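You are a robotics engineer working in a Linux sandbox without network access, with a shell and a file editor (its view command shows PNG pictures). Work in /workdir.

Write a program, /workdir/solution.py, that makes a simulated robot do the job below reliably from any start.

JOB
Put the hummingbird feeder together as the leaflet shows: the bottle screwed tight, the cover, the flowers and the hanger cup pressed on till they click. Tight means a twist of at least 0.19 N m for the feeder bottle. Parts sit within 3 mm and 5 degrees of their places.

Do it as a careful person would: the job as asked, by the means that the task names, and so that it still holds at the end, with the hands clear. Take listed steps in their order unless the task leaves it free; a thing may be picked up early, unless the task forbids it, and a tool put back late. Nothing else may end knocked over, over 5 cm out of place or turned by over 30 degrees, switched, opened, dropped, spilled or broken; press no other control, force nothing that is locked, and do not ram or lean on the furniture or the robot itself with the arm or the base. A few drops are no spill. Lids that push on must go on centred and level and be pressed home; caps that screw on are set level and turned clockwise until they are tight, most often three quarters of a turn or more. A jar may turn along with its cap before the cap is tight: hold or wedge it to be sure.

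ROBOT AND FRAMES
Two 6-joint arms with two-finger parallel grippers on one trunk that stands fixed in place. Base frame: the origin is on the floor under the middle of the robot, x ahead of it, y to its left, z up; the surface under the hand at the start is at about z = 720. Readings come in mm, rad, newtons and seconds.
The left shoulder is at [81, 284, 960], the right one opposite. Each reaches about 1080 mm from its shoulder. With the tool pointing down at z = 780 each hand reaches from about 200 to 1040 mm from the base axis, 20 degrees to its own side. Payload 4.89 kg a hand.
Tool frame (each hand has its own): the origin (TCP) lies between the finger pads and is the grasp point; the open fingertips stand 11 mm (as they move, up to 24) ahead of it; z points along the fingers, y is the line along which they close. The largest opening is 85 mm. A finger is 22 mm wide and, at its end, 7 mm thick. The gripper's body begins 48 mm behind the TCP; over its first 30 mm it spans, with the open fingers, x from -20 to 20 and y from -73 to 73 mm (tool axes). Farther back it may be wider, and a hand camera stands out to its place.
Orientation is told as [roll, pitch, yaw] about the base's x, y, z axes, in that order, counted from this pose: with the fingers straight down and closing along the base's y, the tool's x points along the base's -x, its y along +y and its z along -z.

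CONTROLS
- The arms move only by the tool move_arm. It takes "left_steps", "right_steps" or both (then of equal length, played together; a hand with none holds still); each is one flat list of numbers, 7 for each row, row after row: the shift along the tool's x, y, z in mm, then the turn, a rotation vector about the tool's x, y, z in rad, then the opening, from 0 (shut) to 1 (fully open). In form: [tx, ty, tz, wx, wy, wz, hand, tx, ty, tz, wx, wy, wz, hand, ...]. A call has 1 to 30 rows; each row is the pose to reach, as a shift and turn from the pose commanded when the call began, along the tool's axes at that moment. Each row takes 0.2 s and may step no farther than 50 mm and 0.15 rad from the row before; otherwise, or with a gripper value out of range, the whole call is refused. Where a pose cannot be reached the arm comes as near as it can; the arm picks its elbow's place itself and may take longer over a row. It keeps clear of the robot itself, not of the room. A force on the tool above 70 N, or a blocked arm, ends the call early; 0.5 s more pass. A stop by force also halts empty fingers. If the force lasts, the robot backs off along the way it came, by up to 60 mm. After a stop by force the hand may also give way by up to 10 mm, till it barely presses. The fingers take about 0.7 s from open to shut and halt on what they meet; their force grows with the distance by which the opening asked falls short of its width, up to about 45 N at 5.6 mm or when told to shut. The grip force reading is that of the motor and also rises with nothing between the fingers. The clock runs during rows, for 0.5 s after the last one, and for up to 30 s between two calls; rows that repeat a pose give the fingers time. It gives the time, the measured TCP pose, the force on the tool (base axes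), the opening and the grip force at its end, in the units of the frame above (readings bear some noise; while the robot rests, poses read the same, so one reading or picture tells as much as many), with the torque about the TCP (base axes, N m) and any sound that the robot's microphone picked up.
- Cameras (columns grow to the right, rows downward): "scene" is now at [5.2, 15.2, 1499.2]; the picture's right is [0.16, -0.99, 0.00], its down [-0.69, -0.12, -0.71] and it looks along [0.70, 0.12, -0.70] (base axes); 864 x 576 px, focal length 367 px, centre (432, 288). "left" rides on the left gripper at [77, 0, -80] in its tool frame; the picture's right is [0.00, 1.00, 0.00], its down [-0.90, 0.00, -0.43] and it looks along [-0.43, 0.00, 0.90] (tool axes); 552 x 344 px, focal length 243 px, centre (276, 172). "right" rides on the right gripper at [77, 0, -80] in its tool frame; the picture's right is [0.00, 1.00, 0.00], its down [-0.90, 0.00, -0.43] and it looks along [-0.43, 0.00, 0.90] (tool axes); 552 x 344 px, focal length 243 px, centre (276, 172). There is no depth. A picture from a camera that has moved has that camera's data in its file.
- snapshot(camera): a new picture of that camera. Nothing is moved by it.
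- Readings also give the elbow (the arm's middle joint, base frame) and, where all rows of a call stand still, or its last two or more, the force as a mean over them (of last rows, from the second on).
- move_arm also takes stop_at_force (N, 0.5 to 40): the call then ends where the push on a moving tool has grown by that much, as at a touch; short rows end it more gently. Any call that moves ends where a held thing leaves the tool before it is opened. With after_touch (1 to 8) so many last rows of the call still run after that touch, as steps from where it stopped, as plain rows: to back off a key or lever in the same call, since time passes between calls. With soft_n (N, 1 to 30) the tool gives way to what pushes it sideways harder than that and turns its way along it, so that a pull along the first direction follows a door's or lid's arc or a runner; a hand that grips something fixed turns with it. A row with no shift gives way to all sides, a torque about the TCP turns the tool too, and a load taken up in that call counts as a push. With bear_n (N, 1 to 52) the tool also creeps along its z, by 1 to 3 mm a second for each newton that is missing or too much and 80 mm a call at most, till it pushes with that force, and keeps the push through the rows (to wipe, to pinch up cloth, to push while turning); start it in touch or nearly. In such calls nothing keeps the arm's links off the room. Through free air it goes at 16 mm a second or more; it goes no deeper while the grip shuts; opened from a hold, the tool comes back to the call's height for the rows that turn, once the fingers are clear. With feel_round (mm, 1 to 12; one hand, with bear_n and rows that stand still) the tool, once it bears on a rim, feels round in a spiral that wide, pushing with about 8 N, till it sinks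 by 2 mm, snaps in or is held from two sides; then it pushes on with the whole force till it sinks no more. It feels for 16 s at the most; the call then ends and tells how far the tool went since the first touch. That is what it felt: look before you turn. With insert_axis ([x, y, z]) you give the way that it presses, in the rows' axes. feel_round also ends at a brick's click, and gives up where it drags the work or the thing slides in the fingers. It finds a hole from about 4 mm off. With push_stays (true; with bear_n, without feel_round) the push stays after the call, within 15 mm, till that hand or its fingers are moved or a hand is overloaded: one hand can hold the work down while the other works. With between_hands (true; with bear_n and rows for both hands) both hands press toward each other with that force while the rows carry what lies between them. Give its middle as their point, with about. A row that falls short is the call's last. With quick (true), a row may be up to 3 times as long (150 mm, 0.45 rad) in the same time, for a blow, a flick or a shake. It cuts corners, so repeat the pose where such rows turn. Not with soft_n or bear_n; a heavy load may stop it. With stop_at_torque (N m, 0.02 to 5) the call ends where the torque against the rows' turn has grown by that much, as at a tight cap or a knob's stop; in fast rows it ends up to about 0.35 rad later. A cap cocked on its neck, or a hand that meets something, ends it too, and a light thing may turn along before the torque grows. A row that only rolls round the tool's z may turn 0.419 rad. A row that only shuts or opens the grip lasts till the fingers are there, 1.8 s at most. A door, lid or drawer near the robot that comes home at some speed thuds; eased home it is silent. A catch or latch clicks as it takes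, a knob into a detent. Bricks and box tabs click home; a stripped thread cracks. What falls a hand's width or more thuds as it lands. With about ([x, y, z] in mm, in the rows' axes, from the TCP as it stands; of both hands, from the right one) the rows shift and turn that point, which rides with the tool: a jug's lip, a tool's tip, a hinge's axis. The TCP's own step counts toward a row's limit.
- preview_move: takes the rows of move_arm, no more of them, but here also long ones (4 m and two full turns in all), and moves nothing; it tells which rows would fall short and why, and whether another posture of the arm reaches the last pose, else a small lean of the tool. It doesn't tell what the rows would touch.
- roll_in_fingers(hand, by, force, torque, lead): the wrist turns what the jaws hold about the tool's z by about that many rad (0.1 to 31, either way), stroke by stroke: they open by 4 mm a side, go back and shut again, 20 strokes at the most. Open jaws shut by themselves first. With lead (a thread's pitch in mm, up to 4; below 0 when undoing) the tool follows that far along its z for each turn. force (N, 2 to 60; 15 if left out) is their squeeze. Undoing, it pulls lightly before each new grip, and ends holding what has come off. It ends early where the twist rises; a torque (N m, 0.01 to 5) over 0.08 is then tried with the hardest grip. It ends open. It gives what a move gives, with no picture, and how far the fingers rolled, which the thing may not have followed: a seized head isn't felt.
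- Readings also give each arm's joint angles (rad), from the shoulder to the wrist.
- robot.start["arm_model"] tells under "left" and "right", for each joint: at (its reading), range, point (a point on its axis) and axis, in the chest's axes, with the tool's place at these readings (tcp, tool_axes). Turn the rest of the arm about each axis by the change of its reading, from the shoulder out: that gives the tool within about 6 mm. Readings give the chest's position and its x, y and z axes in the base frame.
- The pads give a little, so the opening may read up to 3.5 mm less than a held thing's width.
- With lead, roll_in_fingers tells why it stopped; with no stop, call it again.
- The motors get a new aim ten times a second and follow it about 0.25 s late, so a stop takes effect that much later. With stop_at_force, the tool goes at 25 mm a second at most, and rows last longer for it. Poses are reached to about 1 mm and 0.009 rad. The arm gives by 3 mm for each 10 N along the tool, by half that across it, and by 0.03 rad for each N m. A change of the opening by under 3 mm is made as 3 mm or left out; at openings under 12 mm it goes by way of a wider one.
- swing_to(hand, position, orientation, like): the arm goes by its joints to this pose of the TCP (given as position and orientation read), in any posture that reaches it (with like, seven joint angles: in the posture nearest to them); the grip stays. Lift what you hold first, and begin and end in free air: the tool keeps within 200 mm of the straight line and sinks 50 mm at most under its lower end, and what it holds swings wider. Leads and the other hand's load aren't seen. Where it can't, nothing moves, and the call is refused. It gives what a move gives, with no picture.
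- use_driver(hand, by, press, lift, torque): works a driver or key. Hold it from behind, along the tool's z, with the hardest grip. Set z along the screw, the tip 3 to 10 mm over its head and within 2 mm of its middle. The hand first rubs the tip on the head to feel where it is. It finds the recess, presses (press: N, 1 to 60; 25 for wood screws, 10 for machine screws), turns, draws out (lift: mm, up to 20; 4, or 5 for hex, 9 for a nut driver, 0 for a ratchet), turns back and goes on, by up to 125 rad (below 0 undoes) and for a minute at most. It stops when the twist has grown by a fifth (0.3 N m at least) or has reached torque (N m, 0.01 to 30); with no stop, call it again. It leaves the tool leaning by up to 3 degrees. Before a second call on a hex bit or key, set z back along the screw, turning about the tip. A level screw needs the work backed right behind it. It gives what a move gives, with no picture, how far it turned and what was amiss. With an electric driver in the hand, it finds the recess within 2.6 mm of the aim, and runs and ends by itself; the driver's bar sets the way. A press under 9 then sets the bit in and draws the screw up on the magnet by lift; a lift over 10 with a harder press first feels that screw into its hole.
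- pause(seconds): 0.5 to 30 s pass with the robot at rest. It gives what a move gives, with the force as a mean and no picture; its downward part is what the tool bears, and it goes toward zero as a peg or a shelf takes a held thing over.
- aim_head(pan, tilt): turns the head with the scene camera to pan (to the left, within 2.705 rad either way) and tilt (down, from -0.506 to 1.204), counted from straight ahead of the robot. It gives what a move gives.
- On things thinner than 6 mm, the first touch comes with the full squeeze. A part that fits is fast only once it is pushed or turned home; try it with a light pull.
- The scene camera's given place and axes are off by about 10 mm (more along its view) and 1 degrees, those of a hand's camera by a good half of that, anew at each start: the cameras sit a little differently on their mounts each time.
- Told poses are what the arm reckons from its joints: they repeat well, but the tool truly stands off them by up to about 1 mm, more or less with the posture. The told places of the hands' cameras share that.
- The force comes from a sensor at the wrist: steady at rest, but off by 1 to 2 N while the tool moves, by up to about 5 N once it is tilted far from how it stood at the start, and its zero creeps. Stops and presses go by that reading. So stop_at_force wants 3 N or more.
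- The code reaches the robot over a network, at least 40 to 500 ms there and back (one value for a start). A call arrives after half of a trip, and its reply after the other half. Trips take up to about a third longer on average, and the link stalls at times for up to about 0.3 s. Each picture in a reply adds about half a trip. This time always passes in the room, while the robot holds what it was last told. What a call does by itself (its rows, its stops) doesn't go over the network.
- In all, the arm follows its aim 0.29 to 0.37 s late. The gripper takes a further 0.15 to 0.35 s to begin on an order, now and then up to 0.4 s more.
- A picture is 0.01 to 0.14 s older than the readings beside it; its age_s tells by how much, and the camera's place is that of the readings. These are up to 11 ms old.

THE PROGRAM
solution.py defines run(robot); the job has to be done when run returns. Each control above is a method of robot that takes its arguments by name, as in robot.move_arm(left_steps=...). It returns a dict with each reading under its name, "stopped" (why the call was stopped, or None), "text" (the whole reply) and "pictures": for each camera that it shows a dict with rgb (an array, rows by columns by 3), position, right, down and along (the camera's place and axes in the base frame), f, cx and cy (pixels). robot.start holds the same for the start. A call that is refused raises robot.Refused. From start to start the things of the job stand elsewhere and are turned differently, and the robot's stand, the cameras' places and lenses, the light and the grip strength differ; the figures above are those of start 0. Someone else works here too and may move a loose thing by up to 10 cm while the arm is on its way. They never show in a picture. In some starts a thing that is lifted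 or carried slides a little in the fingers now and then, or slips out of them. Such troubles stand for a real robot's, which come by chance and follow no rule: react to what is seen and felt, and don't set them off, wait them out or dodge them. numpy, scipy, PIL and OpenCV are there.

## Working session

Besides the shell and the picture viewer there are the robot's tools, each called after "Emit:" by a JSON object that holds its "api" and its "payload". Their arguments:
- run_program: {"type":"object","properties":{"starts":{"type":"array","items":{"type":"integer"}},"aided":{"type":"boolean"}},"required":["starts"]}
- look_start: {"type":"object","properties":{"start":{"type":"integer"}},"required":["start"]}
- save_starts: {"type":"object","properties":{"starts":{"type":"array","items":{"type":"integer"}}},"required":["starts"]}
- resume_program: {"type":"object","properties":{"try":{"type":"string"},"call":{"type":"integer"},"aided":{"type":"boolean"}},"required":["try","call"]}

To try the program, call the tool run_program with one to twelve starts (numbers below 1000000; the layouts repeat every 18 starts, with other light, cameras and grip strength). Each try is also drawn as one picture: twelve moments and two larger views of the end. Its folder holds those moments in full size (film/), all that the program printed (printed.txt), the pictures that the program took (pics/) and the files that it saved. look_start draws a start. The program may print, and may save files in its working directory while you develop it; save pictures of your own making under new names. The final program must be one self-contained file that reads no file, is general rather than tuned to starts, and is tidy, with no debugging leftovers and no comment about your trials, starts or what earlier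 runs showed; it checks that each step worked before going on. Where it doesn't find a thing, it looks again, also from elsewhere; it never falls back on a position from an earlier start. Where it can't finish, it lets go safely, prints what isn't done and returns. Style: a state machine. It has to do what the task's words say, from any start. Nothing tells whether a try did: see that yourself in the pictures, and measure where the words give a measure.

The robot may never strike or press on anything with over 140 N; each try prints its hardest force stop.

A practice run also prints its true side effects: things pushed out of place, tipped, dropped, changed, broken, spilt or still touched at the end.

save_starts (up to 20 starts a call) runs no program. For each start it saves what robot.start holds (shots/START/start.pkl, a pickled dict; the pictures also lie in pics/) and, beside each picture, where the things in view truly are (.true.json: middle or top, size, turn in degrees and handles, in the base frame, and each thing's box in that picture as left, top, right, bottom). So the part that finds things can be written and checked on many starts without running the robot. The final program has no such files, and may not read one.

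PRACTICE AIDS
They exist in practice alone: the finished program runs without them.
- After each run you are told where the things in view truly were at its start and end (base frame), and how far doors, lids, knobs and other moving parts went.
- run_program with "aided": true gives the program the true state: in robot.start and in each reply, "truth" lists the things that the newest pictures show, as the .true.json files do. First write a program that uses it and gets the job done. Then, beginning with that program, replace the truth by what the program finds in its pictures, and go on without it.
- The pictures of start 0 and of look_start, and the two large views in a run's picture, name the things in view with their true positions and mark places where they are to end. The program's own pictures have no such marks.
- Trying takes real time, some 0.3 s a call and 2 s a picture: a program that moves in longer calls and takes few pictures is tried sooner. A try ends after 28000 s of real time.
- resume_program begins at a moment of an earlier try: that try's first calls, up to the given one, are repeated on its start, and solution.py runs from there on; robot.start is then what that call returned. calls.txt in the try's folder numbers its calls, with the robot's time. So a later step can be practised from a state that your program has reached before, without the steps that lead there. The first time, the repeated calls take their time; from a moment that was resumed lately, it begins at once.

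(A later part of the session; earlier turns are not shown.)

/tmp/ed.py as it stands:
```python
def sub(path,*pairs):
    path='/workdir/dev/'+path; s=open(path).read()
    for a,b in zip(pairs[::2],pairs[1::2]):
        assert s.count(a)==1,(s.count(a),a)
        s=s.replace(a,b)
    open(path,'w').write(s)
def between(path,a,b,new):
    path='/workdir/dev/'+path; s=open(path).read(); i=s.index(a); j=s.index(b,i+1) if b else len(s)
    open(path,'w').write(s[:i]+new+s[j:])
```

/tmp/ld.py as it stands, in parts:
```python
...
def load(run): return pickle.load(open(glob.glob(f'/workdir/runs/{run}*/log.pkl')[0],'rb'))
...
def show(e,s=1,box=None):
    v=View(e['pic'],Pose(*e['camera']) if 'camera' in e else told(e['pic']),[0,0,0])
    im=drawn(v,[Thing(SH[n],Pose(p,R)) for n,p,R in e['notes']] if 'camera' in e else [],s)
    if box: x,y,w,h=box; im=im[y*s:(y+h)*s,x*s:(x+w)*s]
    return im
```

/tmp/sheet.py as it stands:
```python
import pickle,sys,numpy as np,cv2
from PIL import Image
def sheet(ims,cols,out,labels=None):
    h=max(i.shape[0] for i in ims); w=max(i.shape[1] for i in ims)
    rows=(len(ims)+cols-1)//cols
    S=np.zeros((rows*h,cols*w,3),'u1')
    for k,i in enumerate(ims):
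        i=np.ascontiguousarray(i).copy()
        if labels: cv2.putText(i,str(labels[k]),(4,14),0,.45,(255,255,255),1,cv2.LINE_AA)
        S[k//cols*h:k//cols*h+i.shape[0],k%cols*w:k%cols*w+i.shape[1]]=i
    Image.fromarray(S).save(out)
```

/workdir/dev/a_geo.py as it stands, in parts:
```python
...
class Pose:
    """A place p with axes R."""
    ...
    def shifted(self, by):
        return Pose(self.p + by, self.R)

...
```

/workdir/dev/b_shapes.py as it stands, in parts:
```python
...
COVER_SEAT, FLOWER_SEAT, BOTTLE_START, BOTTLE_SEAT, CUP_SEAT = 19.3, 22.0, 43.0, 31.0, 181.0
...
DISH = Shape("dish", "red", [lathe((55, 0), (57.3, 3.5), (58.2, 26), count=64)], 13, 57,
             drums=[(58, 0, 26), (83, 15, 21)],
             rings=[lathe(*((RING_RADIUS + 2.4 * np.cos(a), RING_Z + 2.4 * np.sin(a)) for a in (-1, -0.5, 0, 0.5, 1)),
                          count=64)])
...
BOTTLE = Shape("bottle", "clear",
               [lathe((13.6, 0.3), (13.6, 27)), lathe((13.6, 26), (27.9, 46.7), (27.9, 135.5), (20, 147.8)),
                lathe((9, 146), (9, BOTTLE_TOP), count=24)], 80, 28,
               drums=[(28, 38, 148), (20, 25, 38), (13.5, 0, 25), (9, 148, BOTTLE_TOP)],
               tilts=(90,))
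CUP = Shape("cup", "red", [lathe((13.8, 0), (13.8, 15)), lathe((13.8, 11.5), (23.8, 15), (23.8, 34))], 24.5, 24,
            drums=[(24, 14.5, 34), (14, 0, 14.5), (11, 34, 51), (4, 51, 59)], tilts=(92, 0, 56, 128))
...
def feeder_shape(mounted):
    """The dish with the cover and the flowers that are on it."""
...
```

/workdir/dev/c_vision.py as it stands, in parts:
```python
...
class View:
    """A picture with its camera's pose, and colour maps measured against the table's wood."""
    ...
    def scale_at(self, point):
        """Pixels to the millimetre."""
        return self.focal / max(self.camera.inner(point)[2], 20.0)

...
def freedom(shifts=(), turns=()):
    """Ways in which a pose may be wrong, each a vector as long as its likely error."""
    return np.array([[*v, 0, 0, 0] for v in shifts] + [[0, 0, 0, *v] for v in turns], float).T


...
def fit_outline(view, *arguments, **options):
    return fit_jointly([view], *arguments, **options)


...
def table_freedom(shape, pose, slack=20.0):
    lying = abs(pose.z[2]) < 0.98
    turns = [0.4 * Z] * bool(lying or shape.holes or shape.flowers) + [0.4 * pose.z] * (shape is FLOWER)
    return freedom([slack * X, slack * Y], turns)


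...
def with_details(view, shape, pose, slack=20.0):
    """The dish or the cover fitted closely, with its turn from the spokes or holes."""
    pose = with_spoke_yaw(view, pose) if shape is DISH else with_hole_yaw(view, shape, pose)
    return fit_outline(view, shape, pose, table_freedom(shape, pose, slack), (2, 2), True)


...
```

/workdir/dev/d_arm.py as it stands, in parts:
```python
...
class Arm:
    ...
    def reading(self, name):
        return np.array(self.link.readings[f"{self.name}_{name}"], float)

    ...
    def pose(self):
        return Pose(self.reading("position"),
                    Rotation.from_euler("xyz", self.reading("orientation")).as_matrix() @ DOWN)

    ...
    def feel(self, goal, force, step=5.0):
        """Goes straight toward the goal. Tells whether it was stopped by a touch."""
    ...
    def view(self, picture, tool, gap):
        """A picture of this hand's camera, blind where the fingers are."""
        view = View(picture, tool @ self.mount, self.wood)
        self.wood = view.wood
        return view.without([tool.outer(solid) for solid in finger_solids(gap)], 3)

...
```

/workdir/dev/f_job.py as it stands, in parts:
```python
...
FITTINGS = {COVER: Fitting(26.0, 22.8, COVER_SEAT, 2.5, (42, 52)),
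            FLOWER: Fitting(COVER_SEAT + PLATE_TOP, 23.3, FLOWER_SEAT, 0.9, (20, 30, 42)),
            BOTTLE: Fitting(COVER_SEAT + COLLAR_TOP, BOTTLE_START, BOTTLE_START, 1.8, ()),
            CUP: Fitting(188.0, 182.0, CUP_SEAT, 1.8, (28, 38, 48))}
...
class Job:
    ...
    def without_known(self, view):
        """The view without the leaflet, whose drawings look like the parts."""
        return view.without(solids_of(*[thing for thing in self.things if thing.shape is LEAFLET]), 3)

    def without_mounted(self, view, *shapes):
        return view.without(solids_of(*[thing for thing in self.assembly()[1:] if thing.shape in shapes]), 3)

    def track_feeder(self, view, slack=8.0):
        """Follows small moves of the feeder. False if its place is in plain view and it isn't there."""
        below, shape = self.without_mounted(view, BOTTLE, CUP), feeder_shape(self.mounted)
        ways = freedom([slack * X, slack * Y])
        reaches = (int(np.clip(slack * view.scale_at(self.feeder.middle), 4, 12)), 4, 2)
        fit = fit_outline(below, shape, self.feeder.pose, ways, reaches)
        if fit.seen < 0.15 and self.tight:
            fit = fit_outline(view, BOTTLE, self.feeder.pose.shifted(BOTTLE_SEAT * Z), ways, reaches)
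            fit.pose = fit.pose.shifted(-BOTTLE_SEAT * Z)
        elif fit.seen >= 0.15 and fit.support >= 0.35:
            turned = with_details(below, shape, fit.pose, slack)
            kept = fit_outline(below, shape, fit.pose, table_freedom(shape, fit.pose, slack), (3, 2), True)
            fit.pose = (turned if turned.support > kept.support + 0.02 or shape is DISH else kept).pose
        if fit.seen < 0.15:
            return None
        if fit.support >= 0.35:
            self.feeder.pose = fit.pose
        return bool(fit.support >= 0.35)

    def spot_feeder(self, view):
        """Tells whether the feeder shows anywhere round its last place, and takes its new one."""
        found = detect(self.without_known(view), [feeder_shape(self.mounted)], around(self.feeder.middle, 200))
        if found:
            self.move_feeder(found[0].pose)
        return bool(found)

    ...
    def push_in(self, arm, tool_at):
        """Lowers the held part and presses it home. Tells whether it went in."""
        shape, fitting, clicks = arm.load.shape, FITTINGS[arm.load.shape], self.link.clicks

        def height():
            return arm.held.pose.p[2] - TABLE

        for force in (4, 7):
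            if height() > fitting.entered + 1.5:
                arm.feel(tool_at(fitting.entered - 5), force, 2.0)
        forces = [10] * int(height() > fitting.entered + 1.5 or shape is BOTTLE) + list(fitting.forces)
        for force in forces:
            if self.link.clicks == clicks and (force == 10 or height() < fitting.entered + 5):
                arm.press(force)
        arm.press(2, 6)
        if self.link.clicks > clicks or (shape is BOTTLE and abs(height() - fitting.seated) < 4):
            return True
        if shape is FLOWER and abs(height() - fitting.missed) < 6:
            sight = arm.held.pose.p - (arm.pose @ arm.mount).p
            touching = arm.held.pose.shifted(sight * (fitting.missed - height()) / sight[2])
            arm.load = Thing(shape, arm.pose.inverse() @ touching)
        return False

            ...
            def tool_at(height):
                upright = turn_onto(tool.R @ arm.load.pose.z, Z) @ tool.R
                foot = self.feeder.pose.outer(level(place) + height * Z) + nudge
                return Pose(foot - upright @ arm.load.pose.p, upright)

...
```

```bash
cd /workdir; /tmp/tr 022_start30 | head -75
```

```text
STATE survey cpu0
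3 t9.5 aim_head right n0 {'pan': 0.1, 'tilt': 0.8} p[450.1, -599.8, 1080.2] F[-0.6, 0.7, -0.2] Tz0.0 gap85.1 
map leaflet [1054. 374. 720.] tilt30.0 s0.69 ERR[ -93.9 1.9 -133. ] truetilt0
map cover [937. 390. 736.] tilt0.0 s0.93 ERR[ 0.3 -0.2 0.5] truetilt0
map cup [840. 550. 744.] tilt92.0 s0.84 ERR[-0. 0.1 0.1] truetilt92
map bottle [1054. -128. 748.] tilt90.0 s0.87 ERR[0.3 0.5 0. ] truetilt90
map flower [671. -66. 732.] tilt0.0 s0.92 ERR[-0.7 -0.3 0. ] truetilt0
map flower [855. -97. 732.] tilt0.0 s0.92 ERR[-0.1 -0.1 0. ] truetilt0
map flower [ 884. -206. 732.] tilt0.0 s0.93 ERR[-0.2 0.3 0. ] truetilt0
map flower [ 696. -173. 732.] tilt0.0 s0.92 ERR[-0.5 -0.4 0. ] truetilt0
map flower block [775. -65. 729.] tilt0.0 s0.89 ERR[-0.2 -0.2 0. ] truetilt0
map bottle block [909. -19. 732.] tilt0.0 s0.92 ERR[-0.6 0.6 0. ] truetilt0
mount left [ 72.01 -1.68 -71.62] [-0.3482 -0.352 1.542 ]
mount right [ 75. 6.99 -80.79] [-0.3425 -0.3457 1.5469]
STATE choose cpu40
STATE approach cpu40
pic 11 det dish [877. 156. 733.] tilt0.0 s0.91 ERR[-0.1 0.2 0. ] truetilt0
STATE pick cpu40
35 t125.1 left n12 {'saf': 7} p[844.9, 110.2, 757.1] F[-0.6, -0.6, 0.2] Tz0.04 gap18.8 
STATE lay_down cpu40
40 t132.9 left n14 {} p[598.5, 28.1, 793.1] F[-1.1, -0.9, 0.0] Tz0.06 gap0.0 STOP 14 (left hand): the held thing left the tool; the comma 
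41 t134.3 pause right n0 {'seconds': 0.8} p[448.5, -599.4, 1082.6] F[0.9, -0.3, -0.7] Tz0.01 gap85.1 
PRINT lay_down: the dish has slipped out of the fingers
STATE recover cpu40
STATE survey cpu40
45 t143.1 aim_head right n0 {'pan': 0.1, 'tilt': 0.8} p[448.6, -599.2, 1082.6] F[0.4, 0.0, -0.5] Tz0.0 gap85.1 
map leaflet [1054. 372. 720.] tilt30.0 s0.69 ERR[ -93.8 -0.2 -133. ] truetilt0
map cover [936. 390. 736.] tilt0.0 s0.93 ERR[-0.6 -0.3 0.5] truetilt0
map cup [840. 550. 744.] tilt92.0 s0.87 ERR[-0.3 0.3 0.1] truetilt92
map bottle [1054. -129. 748.] tilt90.0 s0.87 ERR[ 0.4 -0.1 0. ] truetilt90
map flower [855. -97. 732.] tilt0.0 s0.92 ERR[-0.1 -0.3 0. ] truetilt0
map flower [ 884. -206. 732.] tilt0.0 s0.92 ERR[-0.2 -0. 0. ] truetilt0
map flower [671. -66. 732.] tilt0.0 s0.92 ERR[-0.7 -0.5 0. ] truetilt0
map flower [ 697. -173. 732.] tilt0.0 s0.92 ERR[-0.2 -0.4 0. ] truetilt0
map flower block [775. -65. 729.] tilt0.0 s0.89 ERR[-0.3 -0.1 0. ] truetilt0
map bottle block [910. -20. 732.] tilt0.0 s0.84 ERR[-0.3 -0.2 0. ] truetilt0
mount left [ 72.01 -1.68 -71.62] [-0.3482 -0.352 1.542 ]
mount right [ 75. 6.99 -80.79] [-0.3425 -0.3457 1.5469]
STATE choose cpu53
STATE approach cpu53
pic 24 det cover [937. 390. 736.] tilt0.0 s0.91 ERR[-0.5 0.2 0.5] truetilt0
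STATE pick cpu53
77 t230.8 left n12 {'saf': 7} p[934.7, 390.5, 758.5] F[-0.4, -0.4, 0.1] Tz0.05 gap61.9 
pic 26 held cover [929. 391. 814.] tilt0.8 s0.88 ERR[-0.7 -0.3 0.4] truetilt0 seen0.81 surp0.8 dfoot [-0. -0.1 -0.5] dang 0.8 foot [929.5 390.7 797.9]
STATE mount cpu53
pic 28 held cover [638. 147. 817.] tilt0.4 s0.73 ERR[-0.5 -0.1 0.1] truetilt1 seen0.81 surp0.5 dfoot [ 0.1 -0.1 -0. ] dang 0.6 foot [637.4 146.9 800.6]
pic 28 feeder True dish [622. 80. 733.] tilt0.0 s0.85 ERR[0.1 0.7 0. ] truetilt0 yaw39.0 off x-2.85 y-68.92 z80.6
pic 29 held cover [621. 79. 772.] tilt0.1 s0.83 ERR[-0.6 0.5 0.2] truetilt0 seen0.81 surp0.3 dfoot [-0.1 0.1 -0.1] dang 0.2 foot [621.4 79.4 755.7]
pic 29 feeder True dish [622. 79. 733.] tilt0.0 s0.85 ERR[0. 0.4 0. ] truetilt0 yaw40.0 off x0.64 y0.04 z35.7
89 t246.6 left n8 {'saf': 4} p[620.6, 79.8, 778.8] F[-0.8, -0.5, 0.7] Tz0.06 gap41.6 STOP 8 
90 t249.3 left n10 {'bear_n': 42} p[621.3, 79.2, 775.1] F[-7.8, 5.5, 41.0] Tz-0.11 gap41.6 ['heard: snap']
91 t251.3 left n6 {'bear_n': 2} p[621.2, 79.5, 775.2] F[-1.5, 0.2, 3.0] Tz0.05 gap41.6 
PRINT the cover is on: it clicked
STATE choose cpu54
STATE approach cpu57
pic 30 det flower [671. -66. 732.] tilt0.0 s0.92 ERR[-0.7 -0.2 0. ] truetilt0
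STATE pick cpu58
99 t269.3 left n12 {'saf': 7} p[671.4, -66.4, 757.9] F[-0.4, -0.6, 0.4] Tz0.03 gap46.4 
pic 32 held flower [678. -70. 809.] tilt2.6 s0.81 ERR[ 0.3 -0.2 0.4] truetilt0 seen0.65 surp1.5 dfoot [-0.9 -0. -0.3] dang 2.6 foot [678.8 -70.5 797.4]
STATE mount cpu58
pic 34 held flower [656. 56. 788.] tilt0.3 s0.93 ERR[-0.1 -0.3 -0.3] truetilt3 seen0.65 surp0.5 dfoot [0.1 0. 0. ] dang 0.3 foot [655.9 55.7 775.7]
pic 34 feeder True dish [623. 79. 733.] tilt0.0 s0.85 ERR[-0. 0.4 0. ] truetilt0 yaw-34.9 off x0.58 y0.44 z55.7
pic 35 held flower [657. 56. 774.] tilt0.3 s0.88 ERR[-0.3 -0.3 -0. ] truetilt2 seen0.65 surp1.1 dfoot [ 0. -0. 0.] dang 0.3 foot [656.7 55.7 762. ]
pic 35 feeder True dish [623. 79. 733.] tilt0.0 s0.85 ERR[-0.4 0.4 0. ] truetilt0 yaw-34.8 off x-0.45 y0.11 z42.0
111 t283.9 left n10 {'saf': 4} p[657.2, 55.9, 781.7] F[0.1, 0.2, 1.9] Tz0.04 gap28.3 STOP 9 
112 t286.6 left n10 {'bear_n': 20} p[657.3, 55.9, 780.3] F[-2.7, 2.8, 20.7] Tz0.03 gap28.3 ['heard: snap']
113 t288.6 left n6 {'bear_n': 2} p[657.0, 55.6, 780.3] F[0.2, 0.2, 3.1] Tz0.03 gap28.3 
PRINT the flower is on: it clicked
STATE choose cpu59
STATE approach cpu62
pic 36 det flower [ 697. -173. 732.] tilt0.0 s0.90 ERR[-0.2 -0.1 0. ] truetilt0
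STATE pick cpu63
121 t306.9 left n12 {'saf': 7} p[696.2, -171.9, 757.5] F[-0.9, -0.8, 0.4] Tz0.08 gap45.6 
pic 38 held flower [ 690. -170. 809.] tilt1.0 s0.92 ERR[-0.7 0.7 0.2] truetilt1 seen0.64 surp0.7 dfoot [ 0.3 -0.3 -0. ] dang 1.0 foot [ 690.4 -170.5 797.2]
STATE mount cpu63
```

```bash
cd /workdir; sed -n 295,325p runs/022_start34/trace.txt | cut -c1-200; echo; cat /tmp/v.py; cat /tmp/ld.py
```

```text
   # STATE pick cpu59
251 t557.6 move_arm left n3 {} p[535.9, 376.6, 826.1] F[0.8, 0.5, 0.5] Tz-0.06 gap64.4  
252 t559.0 move_arm left n3 {} p[538.0, 368.0, 803.2] F[0.8, 1.0, 0.9] Tz-0.03 gap64.4  
253 t562.3 move_arm left n13 {'stop_at_force': 7} p[539.6, 345.3, 748.0] F[0.5, 1.2, 0.9] Tz-0.01 gap64.4  
255 t564.6 move_arm left n1 {} p[539.6, 345.4, 748.3] F[0.1, 0.7, 4.1] Tz-0.03 gap47.6  
256 t565.9 move_arm left n3 {} p[539.5, 345.3, 759.8] F[0.8, 0.4, 0.2] Tz-0.07 gap47.6  
257 t567.4 move_arm left n4 {} p[535.6, 377.6, 826.3] F[1.0, 0.9, 0.3] Tz-0.09 gap47.6  
   # pic 58 held cup [536. 379. 822.] tilt90.9 s0.94 ERR[-0.5  0.1 -0.3] truetilt91 seen0.65 surp0.6 dfoot [-0.1  0.  -0.3] dang 0.9 foot [538.5 349.8 822.2]
   # STATE mount cpu59
260 t573.8 move_arm left n26 {} p[579.3, 250.1, 989.9] F[2.2, -1.4, -1.4] Tz0.18 gap47.6  
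   # pic 60 held cup [584. 250. 991.] tilt0.0 s0.83 ERR[-0.1 -0.1 -0.5] truetilt0 seen0.65 surp0.2 dfoot [ 0. -0.  0.] dang 0.1 foot [583.9 249.9 962. ]
   # pic 60 feeder True dish [702. 248. 733.] tilt0.0 s0.87 ERR[-1.8  0.3  0. ] truetilt0 yaw47.9 off x118.29 y-1.64 z242.0
262 t576.8 move_arm left n10 {} p[697.5, 248.7, 947.0] F[2.5, -1.0, -0.9] Tz0.13 gap47.6  
   # pic 61 held cup [703. 248. 948.] tilt0.5 s0.83 ERR[-0.1  0.5 -0.6] truetilt0 seen0.65 surp0.6 dfoot [-0.3 -0.   0.4] dang 0.5 foot [702.6 248.5 918.9]
   # pic 61 feeder False dish [702. 248. 733.] tilt0.0 s0.87 ERR[-1.8  0.3  0. ] truetilt0 yaw47.9 off x-0.40 y-0.24 z198.9
265 t580.0 move_arm left n10 {} p[576.3, 250.9, 989.0] F[2.6, -1.2, -2.0] Tz0.16 gap47.6  
   # pic 63 held cup [581. 251. 991.] tilt0.2 s0.86 ERR[ 0.3  0.7 -0.5] truetilt1 seen0.66 surp0.3 dfoot [ 0.1  0.  -0.2] dang 0.3 foot [581.4 250.7 961. ]
   # pic 63 feeder True dish [702. 249. 733.] tilt0.0 s0.87 ERR[-1.7  0.5  0. ] truetilt0 yaw48.1 off x120.91 y-2.15 z241.0
267 t583.2 move_arm left n11 {} p[697.6, 248.7, 946.8] F[2.5, -1.6, -1.0] Tz0.21 gap47.6  
   # pic 64 held cup [703. 249. 948.] tilt0.1 s0.85 ERR[-0.2  0.5 -0.7] truetilt1 seen0.65 surp0.2 dfoot [-0.  -0.   0.1] dang 0.2 foot [702.8 248.5 918.8]
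   # pic 64 feeder False dish [702. 249. 733.] tilt0.0 s0.87 ERR[-1.7  0.5  0. ] truetilt0 yaw48.1 off x-0.50 y0.08 z198.8
270 t586.3 move_arm left n10 {} p[576.9, 250.3, 989.2] F[2.4, -1.1, -1.7] Tz0.14 gap47.6  
   # pic 66 held cup [582. 250. 991.] tilt0.1 s0.87 ERR[-0.1  0.1 -1.3] truetilt1 seen0.65 surp0.2 dfoot [ 0.   0.  -0.1] dang 0.2 foot [582.  250.1 961.2]
   # pic 66 feeder True dish [702. 248. 733.] tilt0.0 s0.87 ERR[-1.7  0.3  0. ] truetilt0 yaw48.1 off x120.30 y-1.79 z241.2
272 t589.5 move_arm left n11 {} p[698.1, 249.0, 947.3] F[2.6, -1.1, -1.4] Tz0.15 gap47.6  
   # pic 67 held cup [703. 249. 949.] tilt0.1 s0.81 ERR[ 0.2  0.8 -0.2] truetilt1 seen0.65 surp0.1 dfoot [ 0. -0.  0.] dang 0.2 foot [703.2 248.8 919.3]
   # pic 67 feeder False dish [702. 248. 733.] tilt0.0 s0.87 ERR[-1.7  0.3  0. ] truetilt0 yaw48.1 off x-0.92 y-0.54 z199.3
   # PRINT mount: the cup could not be lined up
   # STATE recover cpu60
   # STATE lay_down cpu60
274 t596.4 move_arm left n29 {} p[537.9, 342.6, 783.8] F[0.9, 0.6, 0.6] Tz-0.06 gap47.6  

exec(open('/tmp/ld.py').read())
L=load(sys.argv[1]); ks=eval(sys.argv[2]); s=int(sys.argv[3]); box=eval(sys.argv[4]) if len(sys.argv)>4 else None
sheet([show(L[k],s,box) for k in ks],int(sys.argv[5]) if len(sys.argv)>5 else 2,'/tmp/o.png',ks)
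import pickle,sys,time
sys.path.insert(0,'/tmp')
from sheet import sheet
import glob
for f in sorted(glob.glob('/workdir/dev/[a-f]_*.py')): exec(compile(open(f).read(),f,'exec'))
def told(pic):
    A=np.stack([pic['right'],pic['down'],pic['along']],1); u,_,vt=np.linalg.svd(A); return Pose(pic['position'],u@vt)
NAMES={'feeder dish':DISH,'feeder cover':COVER,'feeder flower':FLOWER,'feeder bottle':BOTTLE,'hanger cup':CUP,'flower block':RACK,'bottle block':BLOCK,'leaflet':LEAFLET}
def drawn(view,things,s=1,hid=True):
    im=cv2.resize(view.rgb.astype('u1'),None,fx=s,fy=s,interpolation=cv2.INTER_CUBIC)
    if hid:
        cs,_=cv2.findContours(cv2.resize(view.hidden,None,fx=s,fy=s).astype('u1'),cv2.RETR_LIST,cv2.CHAIN_APPROX_NONE); cv2.drawContours(im,cs,-1,(255,0,255),1)
    for t in things:
        for sol in [t.shape.solids]+[[h] for h in t.shape.holes]:
            o,n=outline(view,sol,t.pose)
            for p in (view.project(t.pose.outer(o))+.5)*s-.5: cv2.circle(im,tuple(np.round(p).astype(int).clip(-999,9999)),0,(0,255,255),-1)
        cv2.putText(im,f'{t.shape.name[:3]}{t.score:.2f}',tuple((view.project(t.middle)*s+8).astype(int)),0,.35,(0,0,255),1)
    return im
def ctr(t):
    return t.pose.p+t.pose.z*{'dish':13,'cover':16.5,'flower':12,'bottle':80,'cup':29.5,'flower block':9,'bottle block':12}.get(t.shape.name,0)
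def toolof(e,h=None):
    h=h or e['cam']; r=e['read']
    return Pose(r[h+'_position'],Rotation.from_euler('xyz',r[h+'_orientation']).as_matrix()@DOWN)
def load(run): return pickle.load(open(glob.glob(f'/workdir/runs/{run}*/log.pkl')[0],'rb'))
SH={s.name:s for s in (DISH,COVER,FLOWER,BOTTLE,CUP,RACK,BLOCK,LEAFLET)}
def show(e,s=1,box=None):
    v=View(e['pic'],Pose(*e['camera']) if 'camera' in e else told(e['pic']),[0,0,0])
    im=drawn(v,[Thing(SH[n],Pose(p,R)) for n,p,R in e['notes']] if 'camera' in e else [],s)
    if box: x,y,w,h=box; im=im[y*s:(y+h)*s,x*s:(x+w)*s]
    return im
```

```bash
cd /workdir; /tmp/tr 022_start46 | grep -n -B12 -A45 "slipped" | cut -c1-165
```

```text
94-153 t355.7 right n10 {'bear_n': 20} p[712.2, 93.3, 779.9] F[-1.9, -0.3, 19.9] Tz0.0 gap28.4 ['heard: snap']
95-154 t357.8 right n6 {'bear_n': 2} p[711.8, 92.8, 779.9] F[1.9, -0.1, 2.8] Tz-0.01 gap28.4 
96-PRINT the flower is on: it clicked
97-STATE choose cpu62
98-STATE approach cpu62
99-pic 44 det flower [751. 347. 729.] tilt62.5 s0.88 ERR[-0.8 -0.1 0.2] truetilt63
100-STATE pick cpu62
101-163 t380.3 left n12 {'saf': 7} p[743.6, 341.9, 752.0] F[0.6, 0.5, 0.3] Tz0.04 gap46.0 
102-pic 46 held flower [751. 346. 807.] tilt62.9 s0.85 ERR[-0.5 -0.5 0.8] truetilt62 seen0.74 surp1.2 dfoot [ 0.1 -0.2 -0.2] dang 0.8 foot [760.4 352.4 801.3]
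103-STATE lay_down cpu62
104-169 t389.6 left n13 {} p[740.6, 339.9, 786.4] F[0.7, 0.4, -0.2] Tz0.05 gap0.0 STOP 13 (left hand): the held thing left the tool; the comma 
105-170 t391.2 pause right n0 {'seconds': 0.8} p[449.8, -599.8, 1080.0] F[0.5, -0.2, 0.1] Tz-0.01 gap40.0 
106:PRINT lay_down: the flower has slipped out of the fingers
107-STATE recover cpu62
108-STATE survey cpu62
109-174 t399.6 aim_head right n0 {'pan': 0.1, 'tilt': 0.8} p[449.9, -599.7, 1080.0] F[0.5, 0.3, -0.6] Tz-0.01 gap40.0 
110-map leaflet [952. 364. 720.] tilt30.0 s0.59 ERR[ -93.5 14.9 -133. ] truetilt0
111-map cup [624. 274. 744.] tilt92.0 s0.86 ERR[0.2 0.1 0.1] truetilt92
112-map bottle [ 736. -269. 748.] tilt90.0 s0.85 ERR[ 0.4 -0.4 -1. ] truetilt93
113-map flower [758. 284. 729.] tilt62.5 s0.91 ERR[ 0.2 -0.9 0.2] truetilt63
114-map flower block [ 725. -115. 729.] tilt0.0 s0.87 ERR[-0.4 0.1 0. ] truetilt0
115-map bottle block [860. -69. 732.] tilt0.0 s0.91 ERR[0.2 1. 0. ] truetilt0
116-mount left [ 75.8 6.67 -76.9 ] [-0.3586 -0.3467 1.5415]
117-mount right [ 78.3 5.63 -78.89] [-0.3476 -0.3423 1.547 ]
118-STATE search cpu71
119-pic 58 feeder True dish [681. 121. 733.] tilt0.0 s0.00 ERR[-0.6 -0.2 0. ] truetilt0 yaw-44.1 off x-154.05 y-140.17 z81.3
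120-pic 59 feeder None dish [681. 121. 733.] tilt0.0 s0.00 ERR[-0.6 -0.2 0. ] truetilt0 yaw-44.1 
121-pic 60 feeder True dish [682. 120. 733.] tilt0.0 s0.00 ERR[ 0.1 -0.7 0. ] truetilt0 yaw-44.2 
122-pic 61 feeder True dish [682. 122. 733.] tilt0.0 s0.00 ERR[-0.3 0.7 0. ] truetilt0 yaw-45.8 
123-STATE choose cpu74
124-STATE approach cpu74
125-pic 62 det flower [757. 284. 729.] tilt62.5 s0.88 ERR[-0.6 -0.6 0.2] truetilt63
126-STATE pick cpu74
127-216 t521.1 left n13 {'saf': 7} p[743.0, 297.3, 747.2] F[0.1, -1.3, 0.7] Tz0.05 gap46.4 
128-pic 64 held flower [740. 299. 806.] tilt62.3 s0.85 ERR[ 0.7 -0.6 0.2] truetilt62 seen0.79 surp0.5 dfoot [ 0.6 -0.2 0.2] dang 0.6 foot [747.6 292.4 800.7]
129-STATE mount cpu74
130-pic 66 held flower [654. 151. 787.] tilt2.3 s0.72 ERR[-0.9 -0.2 -1.5] truetilt2 seen0.72 surp1.7 dfoot [-0.9 -0.1 0.2] dang 2.4 foot [654.6 150.7 775.5]
131-pic 66 feeder True dish [681. 121. 733.] tilt0.0 s0.00 ERR[-1.1 0.2 0. ] truetilt0 yaw-45.8 off x-2.08 y-0.94 z55.5
132-pic 67 held flower [652. 151. 774.] tilt1.9 s0.70 ERR[-1.1 -0.3 -2.1] truetilt0 seen0.71 surp1.9 dfoot [-0.1 -0.4 -0.2] dang 1.9 foot [652. 150.3 761.9]
133-pic 67 feeder True dish [681. 121. 733.] tilt0.0 s0.00 ERR[-1.2 0. 0. ] truetilt0 yaw-46.0 off x0.25 y0.31 z41.9
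134-228 t541.3 left n10 {'saf': 4} p[646.3, 152.7, 780.0] F[-0.9, -0.9, 1.2] Tz0.07 gap28.4 STOP 10 
135-229 t544.1 left n10 {'bear_n': 20} p[646.2, 152.8, 778.5] F[-5.2, 0.4, 21.2] Tz0.11 gap28.4 ['heard: snap']
136-230 t546.2 left n6 {'bear_n': 2} p[646.4, 152.7, 778.6] F[-0.7, -1.4, 0.3] Tz0.12 gap28.4 
137-PRINT the flower is on: it clicked
138-STATE choose cpu75
139-STATE approach cpu75
140-pic 68 det bottle [ 737. -268. 748.] tilt90.0 s0.81 ERR[ 0.6 0.5 -1. ] truetilt93
141-STATE pick cpu75
142-239 t567.9 right n13 {'saf': 7} p[746.7, -298.4, 748.5] F[0.6, -1.2, -0.6] Tz0.03 gap71.3 
143-pic 70 held bottle [ 748. -301. 829.] tilt93.4 s0.81 ERR[0.6 0.1 0.7] truetilt93 seen0.51 surp0.6 dfoot [ 4.5 -0. -5.7] dang 3.4 foot [ 722.3 -225.1 833.4]
144-STATE mount cpu75
145-pic 72 held bottle [644. -56. 906.] tilt0.5 s0.58 ERR[-0.6 -0.2 0.7] truetilt1 seen0.51 surp0.6 dfoot [0.1 0.2 0.3] dang 0.4 foot [644.5 -55.5 825.7]
146-pic 72 feeder True dish [683. 122. 733.] tilt0.0 s0.00 ERR[0.5 1.4 0. ] truetilt0 yaw-45.4 off x121.65 y135.31 z105.7
147-pic 73 held bottle [680. 121. 862.] tilt3.0 s0.63 ERR[-1.2 -0. 2.1] truetilt3 seen0.52 surp1.2 dfoot [ 4.5 0.7 -5.7] dang 3.0 foot [675.9 119.6 782.2]
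148-pic 73 feeder True dish [682. 122. 733.] tilt0.0 s0.00 ERR[0.2 1.4 0. ] truetilt0 yaw-45.4 off x6.84 y-0.84 z62.2
149-251 t588.4 right n11 {'saf': 4} p[683.0, 123.7, 876.2] F[1.2, -1.0, -1.5] Tz0.16 gap53.9 STOP 9 
150-252 t590.0 right n5 {'saf': 7} p[683.5, 123.1, 876.2] F[0.7, -0.8, -0.6] Tz0.17 gap53.9 STOP 4 
151-253 t592.8 right n10 {'bear_n': 10} p[683.3, 123.4, 876.2] F[0.8, -2.0, 8.9] Tz0.16 gap53.9 
```

```bash
cd /workdir; cat > /tmp/t34.py <<'E'
exec(open('/tmp/ld.py').read())
L=load('022_start34')
ims=[]
for k in (61,84):
    e=L[k]; v=View(e['pic'],Pose(*e['camera']),None)
    ims.append(show(e,2))
sheet(ims,1,'/tmp/o.png',[61,84])
E
python3 /tmp/t34.py; sed -n 360,380p runs/022_start34/trace.txt | cut -c1-190
```

```text
310 t682.4 move_arm left n3 {} p[536.2, 378.5, 826.0] F[0.7, 1.3, 0.5] Tz-0.06 gap64.4  
311 t683.8 move_arm left n3 {} p[536.8, 368.5, 803.5] F[0.5, 1.4, 0.5] Tz-0.03 gap64.4  
312 t687.1 move_arm left n13 {'stop_at_force': 7} p[540.0, 346.4, 748.4] F[1.0, 1.2, 0.7] Tz-0.08 gap64.4  
314 t689.4 move_arm left n1 {} p[540.0, 346.5, 748.6] F[0.3, 1.1, 0.9] Tz-0.01 gap47.6  
315 t690.7 move_arm left n3 {} p[539.9, 346.5, 759.9] F[0.3, 1.1, 0.2] Tz-0.02 gap47.6  
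316 t692.3 move_arm left n4 {} p[535.5, 378.4, 826.7] F[1.0, 1.3, 0.2] Tz-0.1 gap47.6  
   # pic 81 held cup [536. 379. 822.] tilt91.9 s0.96 ERR[-0.4  0.5 -0.2] truetilt92 seen0.65 surp0.8 dfoot [-0.2  0.   0.4] dang 0.6 foot [538.8 349.2 822.8]
   # STATE mount cpu64
319 t698.6 move_arm left n26 {} p[579.2, 250.4, 991.6] F[1.9, -1.0, -2.4] Tz0.14 gap47.6  
   # pic 83 held cup [584. 250. 992.] tilt0.3 s0.85 ERR[ 0.4  0.3 -1.2] truetilt0 seen0.65 surp0.3 dfoot [-0.1 -0.1  0.2] dang 0.2 foot [584.3 250.1 962.3]
   # pic 83 feeder True dish [703. 248. 733.] tilt0.0 s0.87 ERR[-1.4  0.1  0. ] truetilt0 yaw47.9 off x118.27 y-3.22 z242.3
321 t701.6 move_arm left n10 {} p[697.6, 248.0, 947.4] F[2.0, -1.2, -2.0] Tz0.16 gap47.6  
   # pic 84 held cup [703. 248. 948.] tilt0.5 s0.86 ERR[-0.4  0.8 -0.3] truetilt0 seen0.65 surp0.3 dfoot [-0.1  0.   0. ] dang 0.5 foot [702.8 248.  918.2]
   # pic 84 feeder True dish [703. 248. 733.] tilt0.0 s0.87 ERR[-0.9  0.1  0. ] truetilt0 yaw47.9 off x0.30 y0.10 z198.2
323 t703.2 move_arm left n3 {} p[697.9, 248.4, 941.1] F[2.3, -0.9, -1.4] Tz0.13 gap47.6  
324 t704.9 move_arm left n9 {'stop_at_force': 4} p[697.9, 248.4, 936.3] F[2.3, -1.1, -1.9] Tz0.14 gap47.6 stopped in row 6 (left hand): the force on the tool changed by as much 
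325 t706.9 move_arm left n7 {'stop_at_force': 7} p[697.7, 248.4, 931.2] F[1.6, -1.5, -1.0] Tz0.17 gap47.6 stopped in row 7 (left hand): the force on the tool changed by as much 
326 t709.6 move_arm left n10 {'bear_n': 28} p[697.8, 248.1, 929.7] F[2.2, -0.2, 28.3] Tz0.18 gap47.6  ['heard: snap']
327 t711.5 move_arm left n6 {'bear_n': 2} p[698.0, 248.3, 930.0] F[1.5, -1.0, 3.5] Tz0.15 gap47.6  
   # PRINT the cup is on: it clicked
328 t713.4 move_arm left n1 {} p[697.8, 248.2, 930.0] F[2.4, -1.0, -1.4] Tz0.13 gap66.5  
```

View /tmp/o.png

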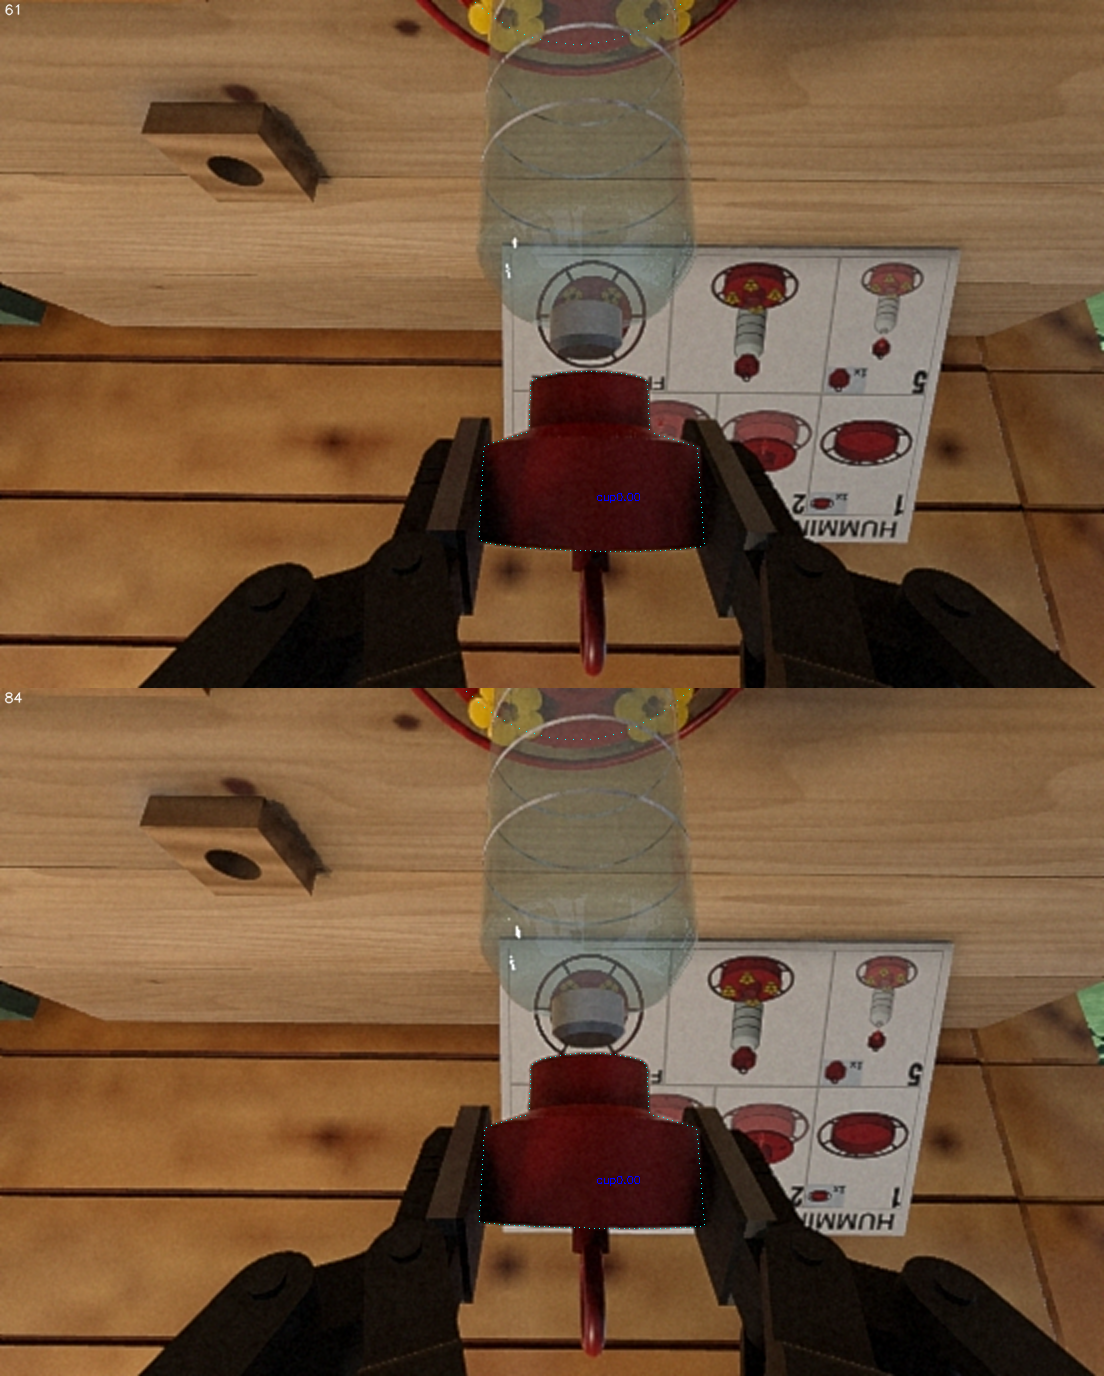

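```bash
cd /workdir; cat /tmp/ed.py; for f in runs/*/trace.txt; do grep -H -B6 "left the tool" $f | grep -v "# pic" | cut -c1-175 | sed 's/runs\///; s/trace.txt//; s/move_arm //'; done | head -90
```

```text
def sub(path,*pairs):
    path='/workdir/dev/'+path; s=open(path).read()
    for a,b in zip(pairs[::2],pairs[1::2]):
        assert s.count(a)==1,(s.count(a),a)
        s=s.replace(a,b)
    open(path,'w').write(s)
def between(path,a,b,new):
    path='/workdir/dev/'+path; s=open(path).read(); i=s.index(a); j=s.index(b,i+1) if b else len(s)
    open(path,'w').write(s[:i]+new+s[j:])
021_start13/-   # STATE pick cpu43
021_start13/-148 t343.9 left n5 {} p[764.6, -128.5, 825.8] F[1.8, 1.3, 0.1] Tz-0.12 gap44.4  
021_start13/-149 t345.4 left n3 {} p[767.9, -134.7, 802.0] F[1.7, 1.4, 0.4] Tz-0.12 gap44.4  
021_start13/-150 t348.9 left n13 {'stop_at_force': 7} p[775.7, -150.2, 748.4] F[1.8, 1.2, 0.1] Tz-0.12 gap44.4  
021_start13/:151 t350.3 left n1 {} p[775.7, -150.2, 748.3] F[2.2, 1.4, -0.3] Tz-0.18 gap0.0 stopped in row 1 (left hand): the held thing left the tool; 
021_start14/-   # STATE pick cpu39
021_start14/-111 t267.4 right n3 {} p[810.9, -210.0, 835.8] F[0.1, 0.9, 0.9] Tz-0.03 gap46.4  
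021_start14/-112 t269.0 right n3 {} p[812.0, -209.9, 811.1] F[0.2, 0.4, 0.6] Tz0.0 gap46.4  
021_start14/-113 t272.3 right n12 {'stop_at_force': 7} p[817.8, -209.5, 757.9] F[0.1, 0.9, 0.9] Tz-0.02 gap46.4  
021_start14/-114 t274.4 right n1 {} p[817.8, -209.5, 757.9] F[0.0, 1.3, 0.9] Tz-0.02 gap29.2  
021_start14/-115 t275.8 right n3 {} p[817.7, -209.7, 769.2] F[0.5, 2.1, -0.3] Tz-0.07 gap29.2  
021_start14/:116 t277.3 right n4 {} p[810.4, -210.2, 835.5] F[0.2, 1.1, 0.4] Tz-0.05 gap0.0 stopped in row 4 (right hand): the held thing left the tool;
021_start14/:   # PRINT pick: the right arm fell short (stopped in row 4 (right hand): the held thing left the tool; the commanded pose is now the measured one)
--
021_start14/-328 t794.2 left n13 {} p[481.1, 76.3, 991.2] F[0.0, 0.0, -1.1] Tz0.03 gap47.5  
021_start14/-   # PRINT mount: the feeder is not where it was
021_start14/-   # STATE recover cpu55
021_start14/-   # STATE lay_down cpu55
021_start14/:330 t801.7 left n30 {} p[680.4, 262.6, 814.4] F[0.8, 0.6, 0.2] Tz-0.01 gap4.1 stopped in row 30 (left hand): the held thing left the tool; 
021_start14/:   # PRINT recover: the left arm fell short (stopped in row 30 (left hand): the held thing left the tool; the commanded pose is now the measured one
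021_start8/-34 t102.8 left n3 {} p[672.2, 248.2, 811.9] F[0.2, 0.0, -0.1] Tz-0.01 gap18.8  
021_start8/-35 t105.8 left n12 {'stop_at_force': 7} p[669.1, 251.0, 758.3] F[0.0, 0.4, 1.3] Tz0.01 gap18.8  
021_start8/-36 t107.3 left n1 {} p[669.0, 250.9, 757.6] F[0.2, 0.4, 1.0] Tz0.01 gap0.0  
021_start8/-   # PRINT pick: the dish is not between the fingers
021_start8/-   # STATE recover cpu24
021_start8/-37 t108.2 left n1 {} p[669.0, 250.9, 757.6] F[0.1, 0.4, 1.0] Tz0.0 gap0.0  
021_start8/:38 t109.1 left n4 {} p[673.1, 249.9, 818.0] F[0.3, 0.2, -0.4] Tz-0.01 gap0.0 stopped in row 3 (left hand): the held thing left the tool; the
021_start8/:   # PRINT recover: the left arm fell short (stopped in row 3 (left hand): the held thing left the tool; the commanded pose is now the measured one)
022_start30/-34 t121.9 left n3 {} p[840.9, 112.7, 811.8] F[-1.0, -0.6, 0.6] Tz0.07 gap18.8  
022_start30/-35 t125.1 left n12 {'stop_at_force': 7} p[844.9, 110.2, 757.1] F[-0.6, -0.6, 0.2] Tz0.04 gap18.8  
022_start30/-37 t126.8 left n1 {} p[844.9, 110.3, 757.2] F[-1.0, -0.3, 0.4] Tz0.05 gap4.0  
022_start30/-38 t128.2 left n3 {} p[845.0, 110.2, 769.1] F[-1.2, -1.0, -0.9] Tz0.08 gap4.0  
022_start30/-39 t129.7 left n4 {} p[838.9, 113.7, 834.9] F[-1.0, -0.9, -1.1] Tz0.05 gap4.0  
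022_start30/-   # STATE lay_down cpu40
022_start30/:40 t132.9 left n14 {} p[598.5, 28.1, 793.1] F[-1.1, -0.9, 0.0] Tz0.06 gap0.0 stopped in row 14 (left hand): the held thing left the tool; t
022_start46/-163 t380.3 left n12 {'stop_at_force': 7} p[743.6, 341.9, 752.0] F[0.6, 0.5, 0.3] Tz0.04 gap46.0  
022_start46/-165 t382.9 left n1 {} p[743.6, 341.9, 752.0] F[0.4, 0.4, 0.1] Tz0.05 gap29.7  
022_start46/-166 t384.4 left n3 {} p[743.5, 341.6, 763.6] F[0.6, 0.4, -0.2] Tz0.01 gap29.7  
022_start46/-167 t386.0 left n4 {} p[744.1, 341.7, 829.6] F[0.7, 0.6, 0.3] Tz0.0 gap29.7  
022_start46/-   # STATE lay_down cpu62
022_start46/:169 t389.6 left n13 {} p[740.6, 339.9, 786.4] F[0.7, 0.4, -0.2] Tz0.05 gap0.0 stopped in row 13 (left hand): the held thing left the tool; 
```

```bash
cd /workdir; cat > /tmp/e1.py <<'E'
exec(open('/tmp/ed.py').read())
between('f_job.py','    def track_feeder(','    def spot_feeder(','''    def track_feeder(self, view, slack=8.0):
        """Follows small moves of the feeder. False if its place is in plain view and it isn't there."""
        below, shape = self.without_mounted(view, BOTTLE, CUP), feeder_shape(self.mounted)
        ways = freedom([slack * X, slack * Y])
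        reaches = (int(np.clip(slack * view.scale_at(self.feeder.middle), 4, 12)), 4, 2)
        fit = fit_outline(below, shape, self.feeder.pose, ways, reaches)
        if fit.seen < 0.15:
            return self.track_bottle(view, ways, reaches) if self.tight else None
        if fit.support < 0.35:
            return False
        turned = with_details(below, shape, fit.pose, slack)
        kept = fit_outline(below, shape, fit.pose, table_freedom(shape, fit.pose, slack), (3, 2), True)
        self.feeder.pose = (turned if turned.support > kept.support + 0.02 or shape is DISH else kept).pose
        return True

    def track_bottle(self, view, ways, reaches):
        """The same by the screwed-on bottle, whose outline is faint."""
        fit = fit_outline(self.without_known(view), BOTTLE, self.feeder.pose.shifted(BOTTLE_SEAT * Z), ways, reaches)
        if fit.seen > 0.15 and fit.support > 0.35:
            self.feeder.pose = fit.pose.shifted(-BOTTLE_SEAT * Z)
            return True
        return False if fit.seen > 0.15 and fit.support < 0.12 else None

''')
sub('f_job.py','''        for force in (4, 7):
            if height() > fitting.entered + 1.5:
                arm.feel(tool_at(fitting.entered - 5), force, 2.0)
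''','''        for force in (4, 7):
            if height() > fitting.entered + 1.5:
                arm.feel(tool_at(fitting.entered - 8), force, 2.0)
        if height() < fitting.entered - 7 and arm.reading("contact_force")[2] < free + 2.5:
            return False
''','''        shape, fitting, clicks = arm.load.shape, FITTINGS[arm.load.shape], self.link.clicks

        def height():''','''        shape, fitting, clicks = arm.load.shape, FITTINGS[arm.load.shape], self.link.clicks
        free = arm.reading("contact_force")[2]

        def height():''')
E
python3 /tmp/e1.py; grep -h -A4 "saf': 4" <(/tmp/tr 022) | grep -c . ; for r in 022_start43 022_start50 022_start35; do /tmp/tr $r | grep -A3 "saf': 4" | cut -c1-120 | tail -14; done
```

```text
251
149 t335.9 left n10 {'saf': 4} p[699.1, 151.8, 781.0] F[1.1, -0.6, 2.2] Tz0.05 gap29.5 STOP 10 
150 t338.8 left n10 {'bear_n': 20} p[699.3, 151.8, 779.7] F[-2.8, 1.8, 20.1] Tz0.08 gap29.5 ['heard: snap']
151 t340.9 left n6 {'bear_n': 2} p[699.1, 151.9, 779.9] F[1.1, -0.8, 1.4] Tz0.03 gap29.5 
PRINT the flower is on: it clicked
--
172 t384.4 left n11 {'saf': 4} p[717.3, 197.2, 875.7] F[1.0, -3.0, 2.3] Tz0.25 gap55.2 STOP 10 
173 t387.2 left n10 {'bear_n': 10} p[717.3, 197.2, 875.7] F[0.6, -3.2, 10.0] Tz0.27 gap55.2 
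174 t389.3 left n6 {'bear_n': 2} p[717.6, 197.2, 876.1] F[0.8, -3.1, 1.8] Tz0.23 gap55.2 
PRINT the bottle is in the collar
--
241 t586.6 left n9 {'saf': 4} p[712.5, 197.7, 931.5] F[1.3, -3.6, 3.8] Tz0.28 gap47.5 STOP 8 
242 t589.5 left n10 {'bear_n': 28} p[712.5, 197.3, 930.1] F[2.0, -3.2, 29.6] Tz0.25 gap47.5 ['heard: snap']
243 t591.6 left n6 {'bear_n': 2} p[713.3, 197.2, 930.5] F[0.7, -3.2, 2.9] Tz0.27 gap47.5 
PRINT the cup is on: it clicked
149 t332.3 left n10 {'saf': 4} p[562.3, 159.7, 781.0] F[-0.2, 0.0, 1.4] Tz0.06 gap28.5 STOP 9 
150 t335.1 left n10 {'bear_n': 20} p[562.6, 159.6, 779.3] F[-1.6, 1.3, 21.7] Tz0.0 gap28.5 ['heard: snap']
151 t337.0 left n6 {'bear_n': 2} p[562.1, 159.4, 779.8] F[0.6, 0.9, 0.7] Tz0.04 gap28.5 
PRINT the flower is on: it clicked
--
187 t410.9 left n11 {'saf': 4} p[579.9, 118.9, 876.5] F[-1.9, 1.1, -0.5] Tz-0.03 gap55.2 STOP 9 
188 t413.6 left n10 {'bear_n': 10} p[580.3, 119.0, 876.2] F[-2.1, 1.8, 10.5] Tz-0.03 gap55.2 
189 t415.6 left n6 {'bear_n': 2} p[580.3, 119.0, 876.3] F[-1.9, 1.2, 2.0] Tz-0.02 gap55.2 
PRINT the bottle is in the collar
--
266 t616.0 left n9 {'saf': 4} p[579.7, 116.7, 930.7] F[-2.9, 1.6, 0.9] Tz-0.11 gap47.5 STOP 8 
267 t618.8 left n10 {'bear_n': 28} p[578.9, 116.5, 929.3] F[-3.7, 2.8, 29.3] Tz-0.16 gap47.5 ['heard: snap']
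268 t620.8 left n6 {'bear_n': 2} p[579.2, 116.5, 929.5] F[-1.6, 2.2, 3.1] Tz-0.17 gap47.5 
PRINT the cup is on: it clicked
147 t338.5 left n10 {'saf': 4} p[579.6, 155.7, 780.5] F[-1.5, -0.5, -2.0] Tz-0.04 gap29.1 STOP 9 ['heard: snap']
148 t340.6 left n6 {'bear_n': 2} p[579.8, 155.7, 780.3] F[-2.1, 0.4, 2.6] Tz-0.05 gap29.1 
PRINT the flower is on: it clicked
STATE choose cpu57
--
184 t418.6 left n11 {'saf': 4} p[581.2, 198.0, 876.5] F[-0.8, 0.9, -0.2] Tz-0.13 gap55.1 STOP 9 
185 t421.6 left n10 {'bear_n': 10} p[581.1, 197.8, 876.5] F[-1.2, 1.9, 9.6] Tz-0.14 gap55.1 
186 t423.7 left n6 {'bear_n': 2} p[581.1, 197.2, 876.8] F[-1.1, 0.5, 0.3] Tz-0.11 gap55.1 
PRINT the bottle is in the collar
--
257 t622.9 left n9 {'saf': 4} p[585.6, 195.0, 936.0] F[-1.3, -0.9, -0.4] Tz-0.04 gap48.1 STOP 7 
258 t625.9 left n10 {'bear_n': 28} p[586.1, 194.9, 934.4] F[-6.4, 1.5, 27.2] Tz0.01 gap48.1 ['heard: snap']
259 t628.0 left n6 {'bear_n': 2} p[586.3, 195.1, 934.6] F[-1.3, 0.0, 2.1] Tz0.0 gap48.1 
PRINT the cup is on: it clicked
```

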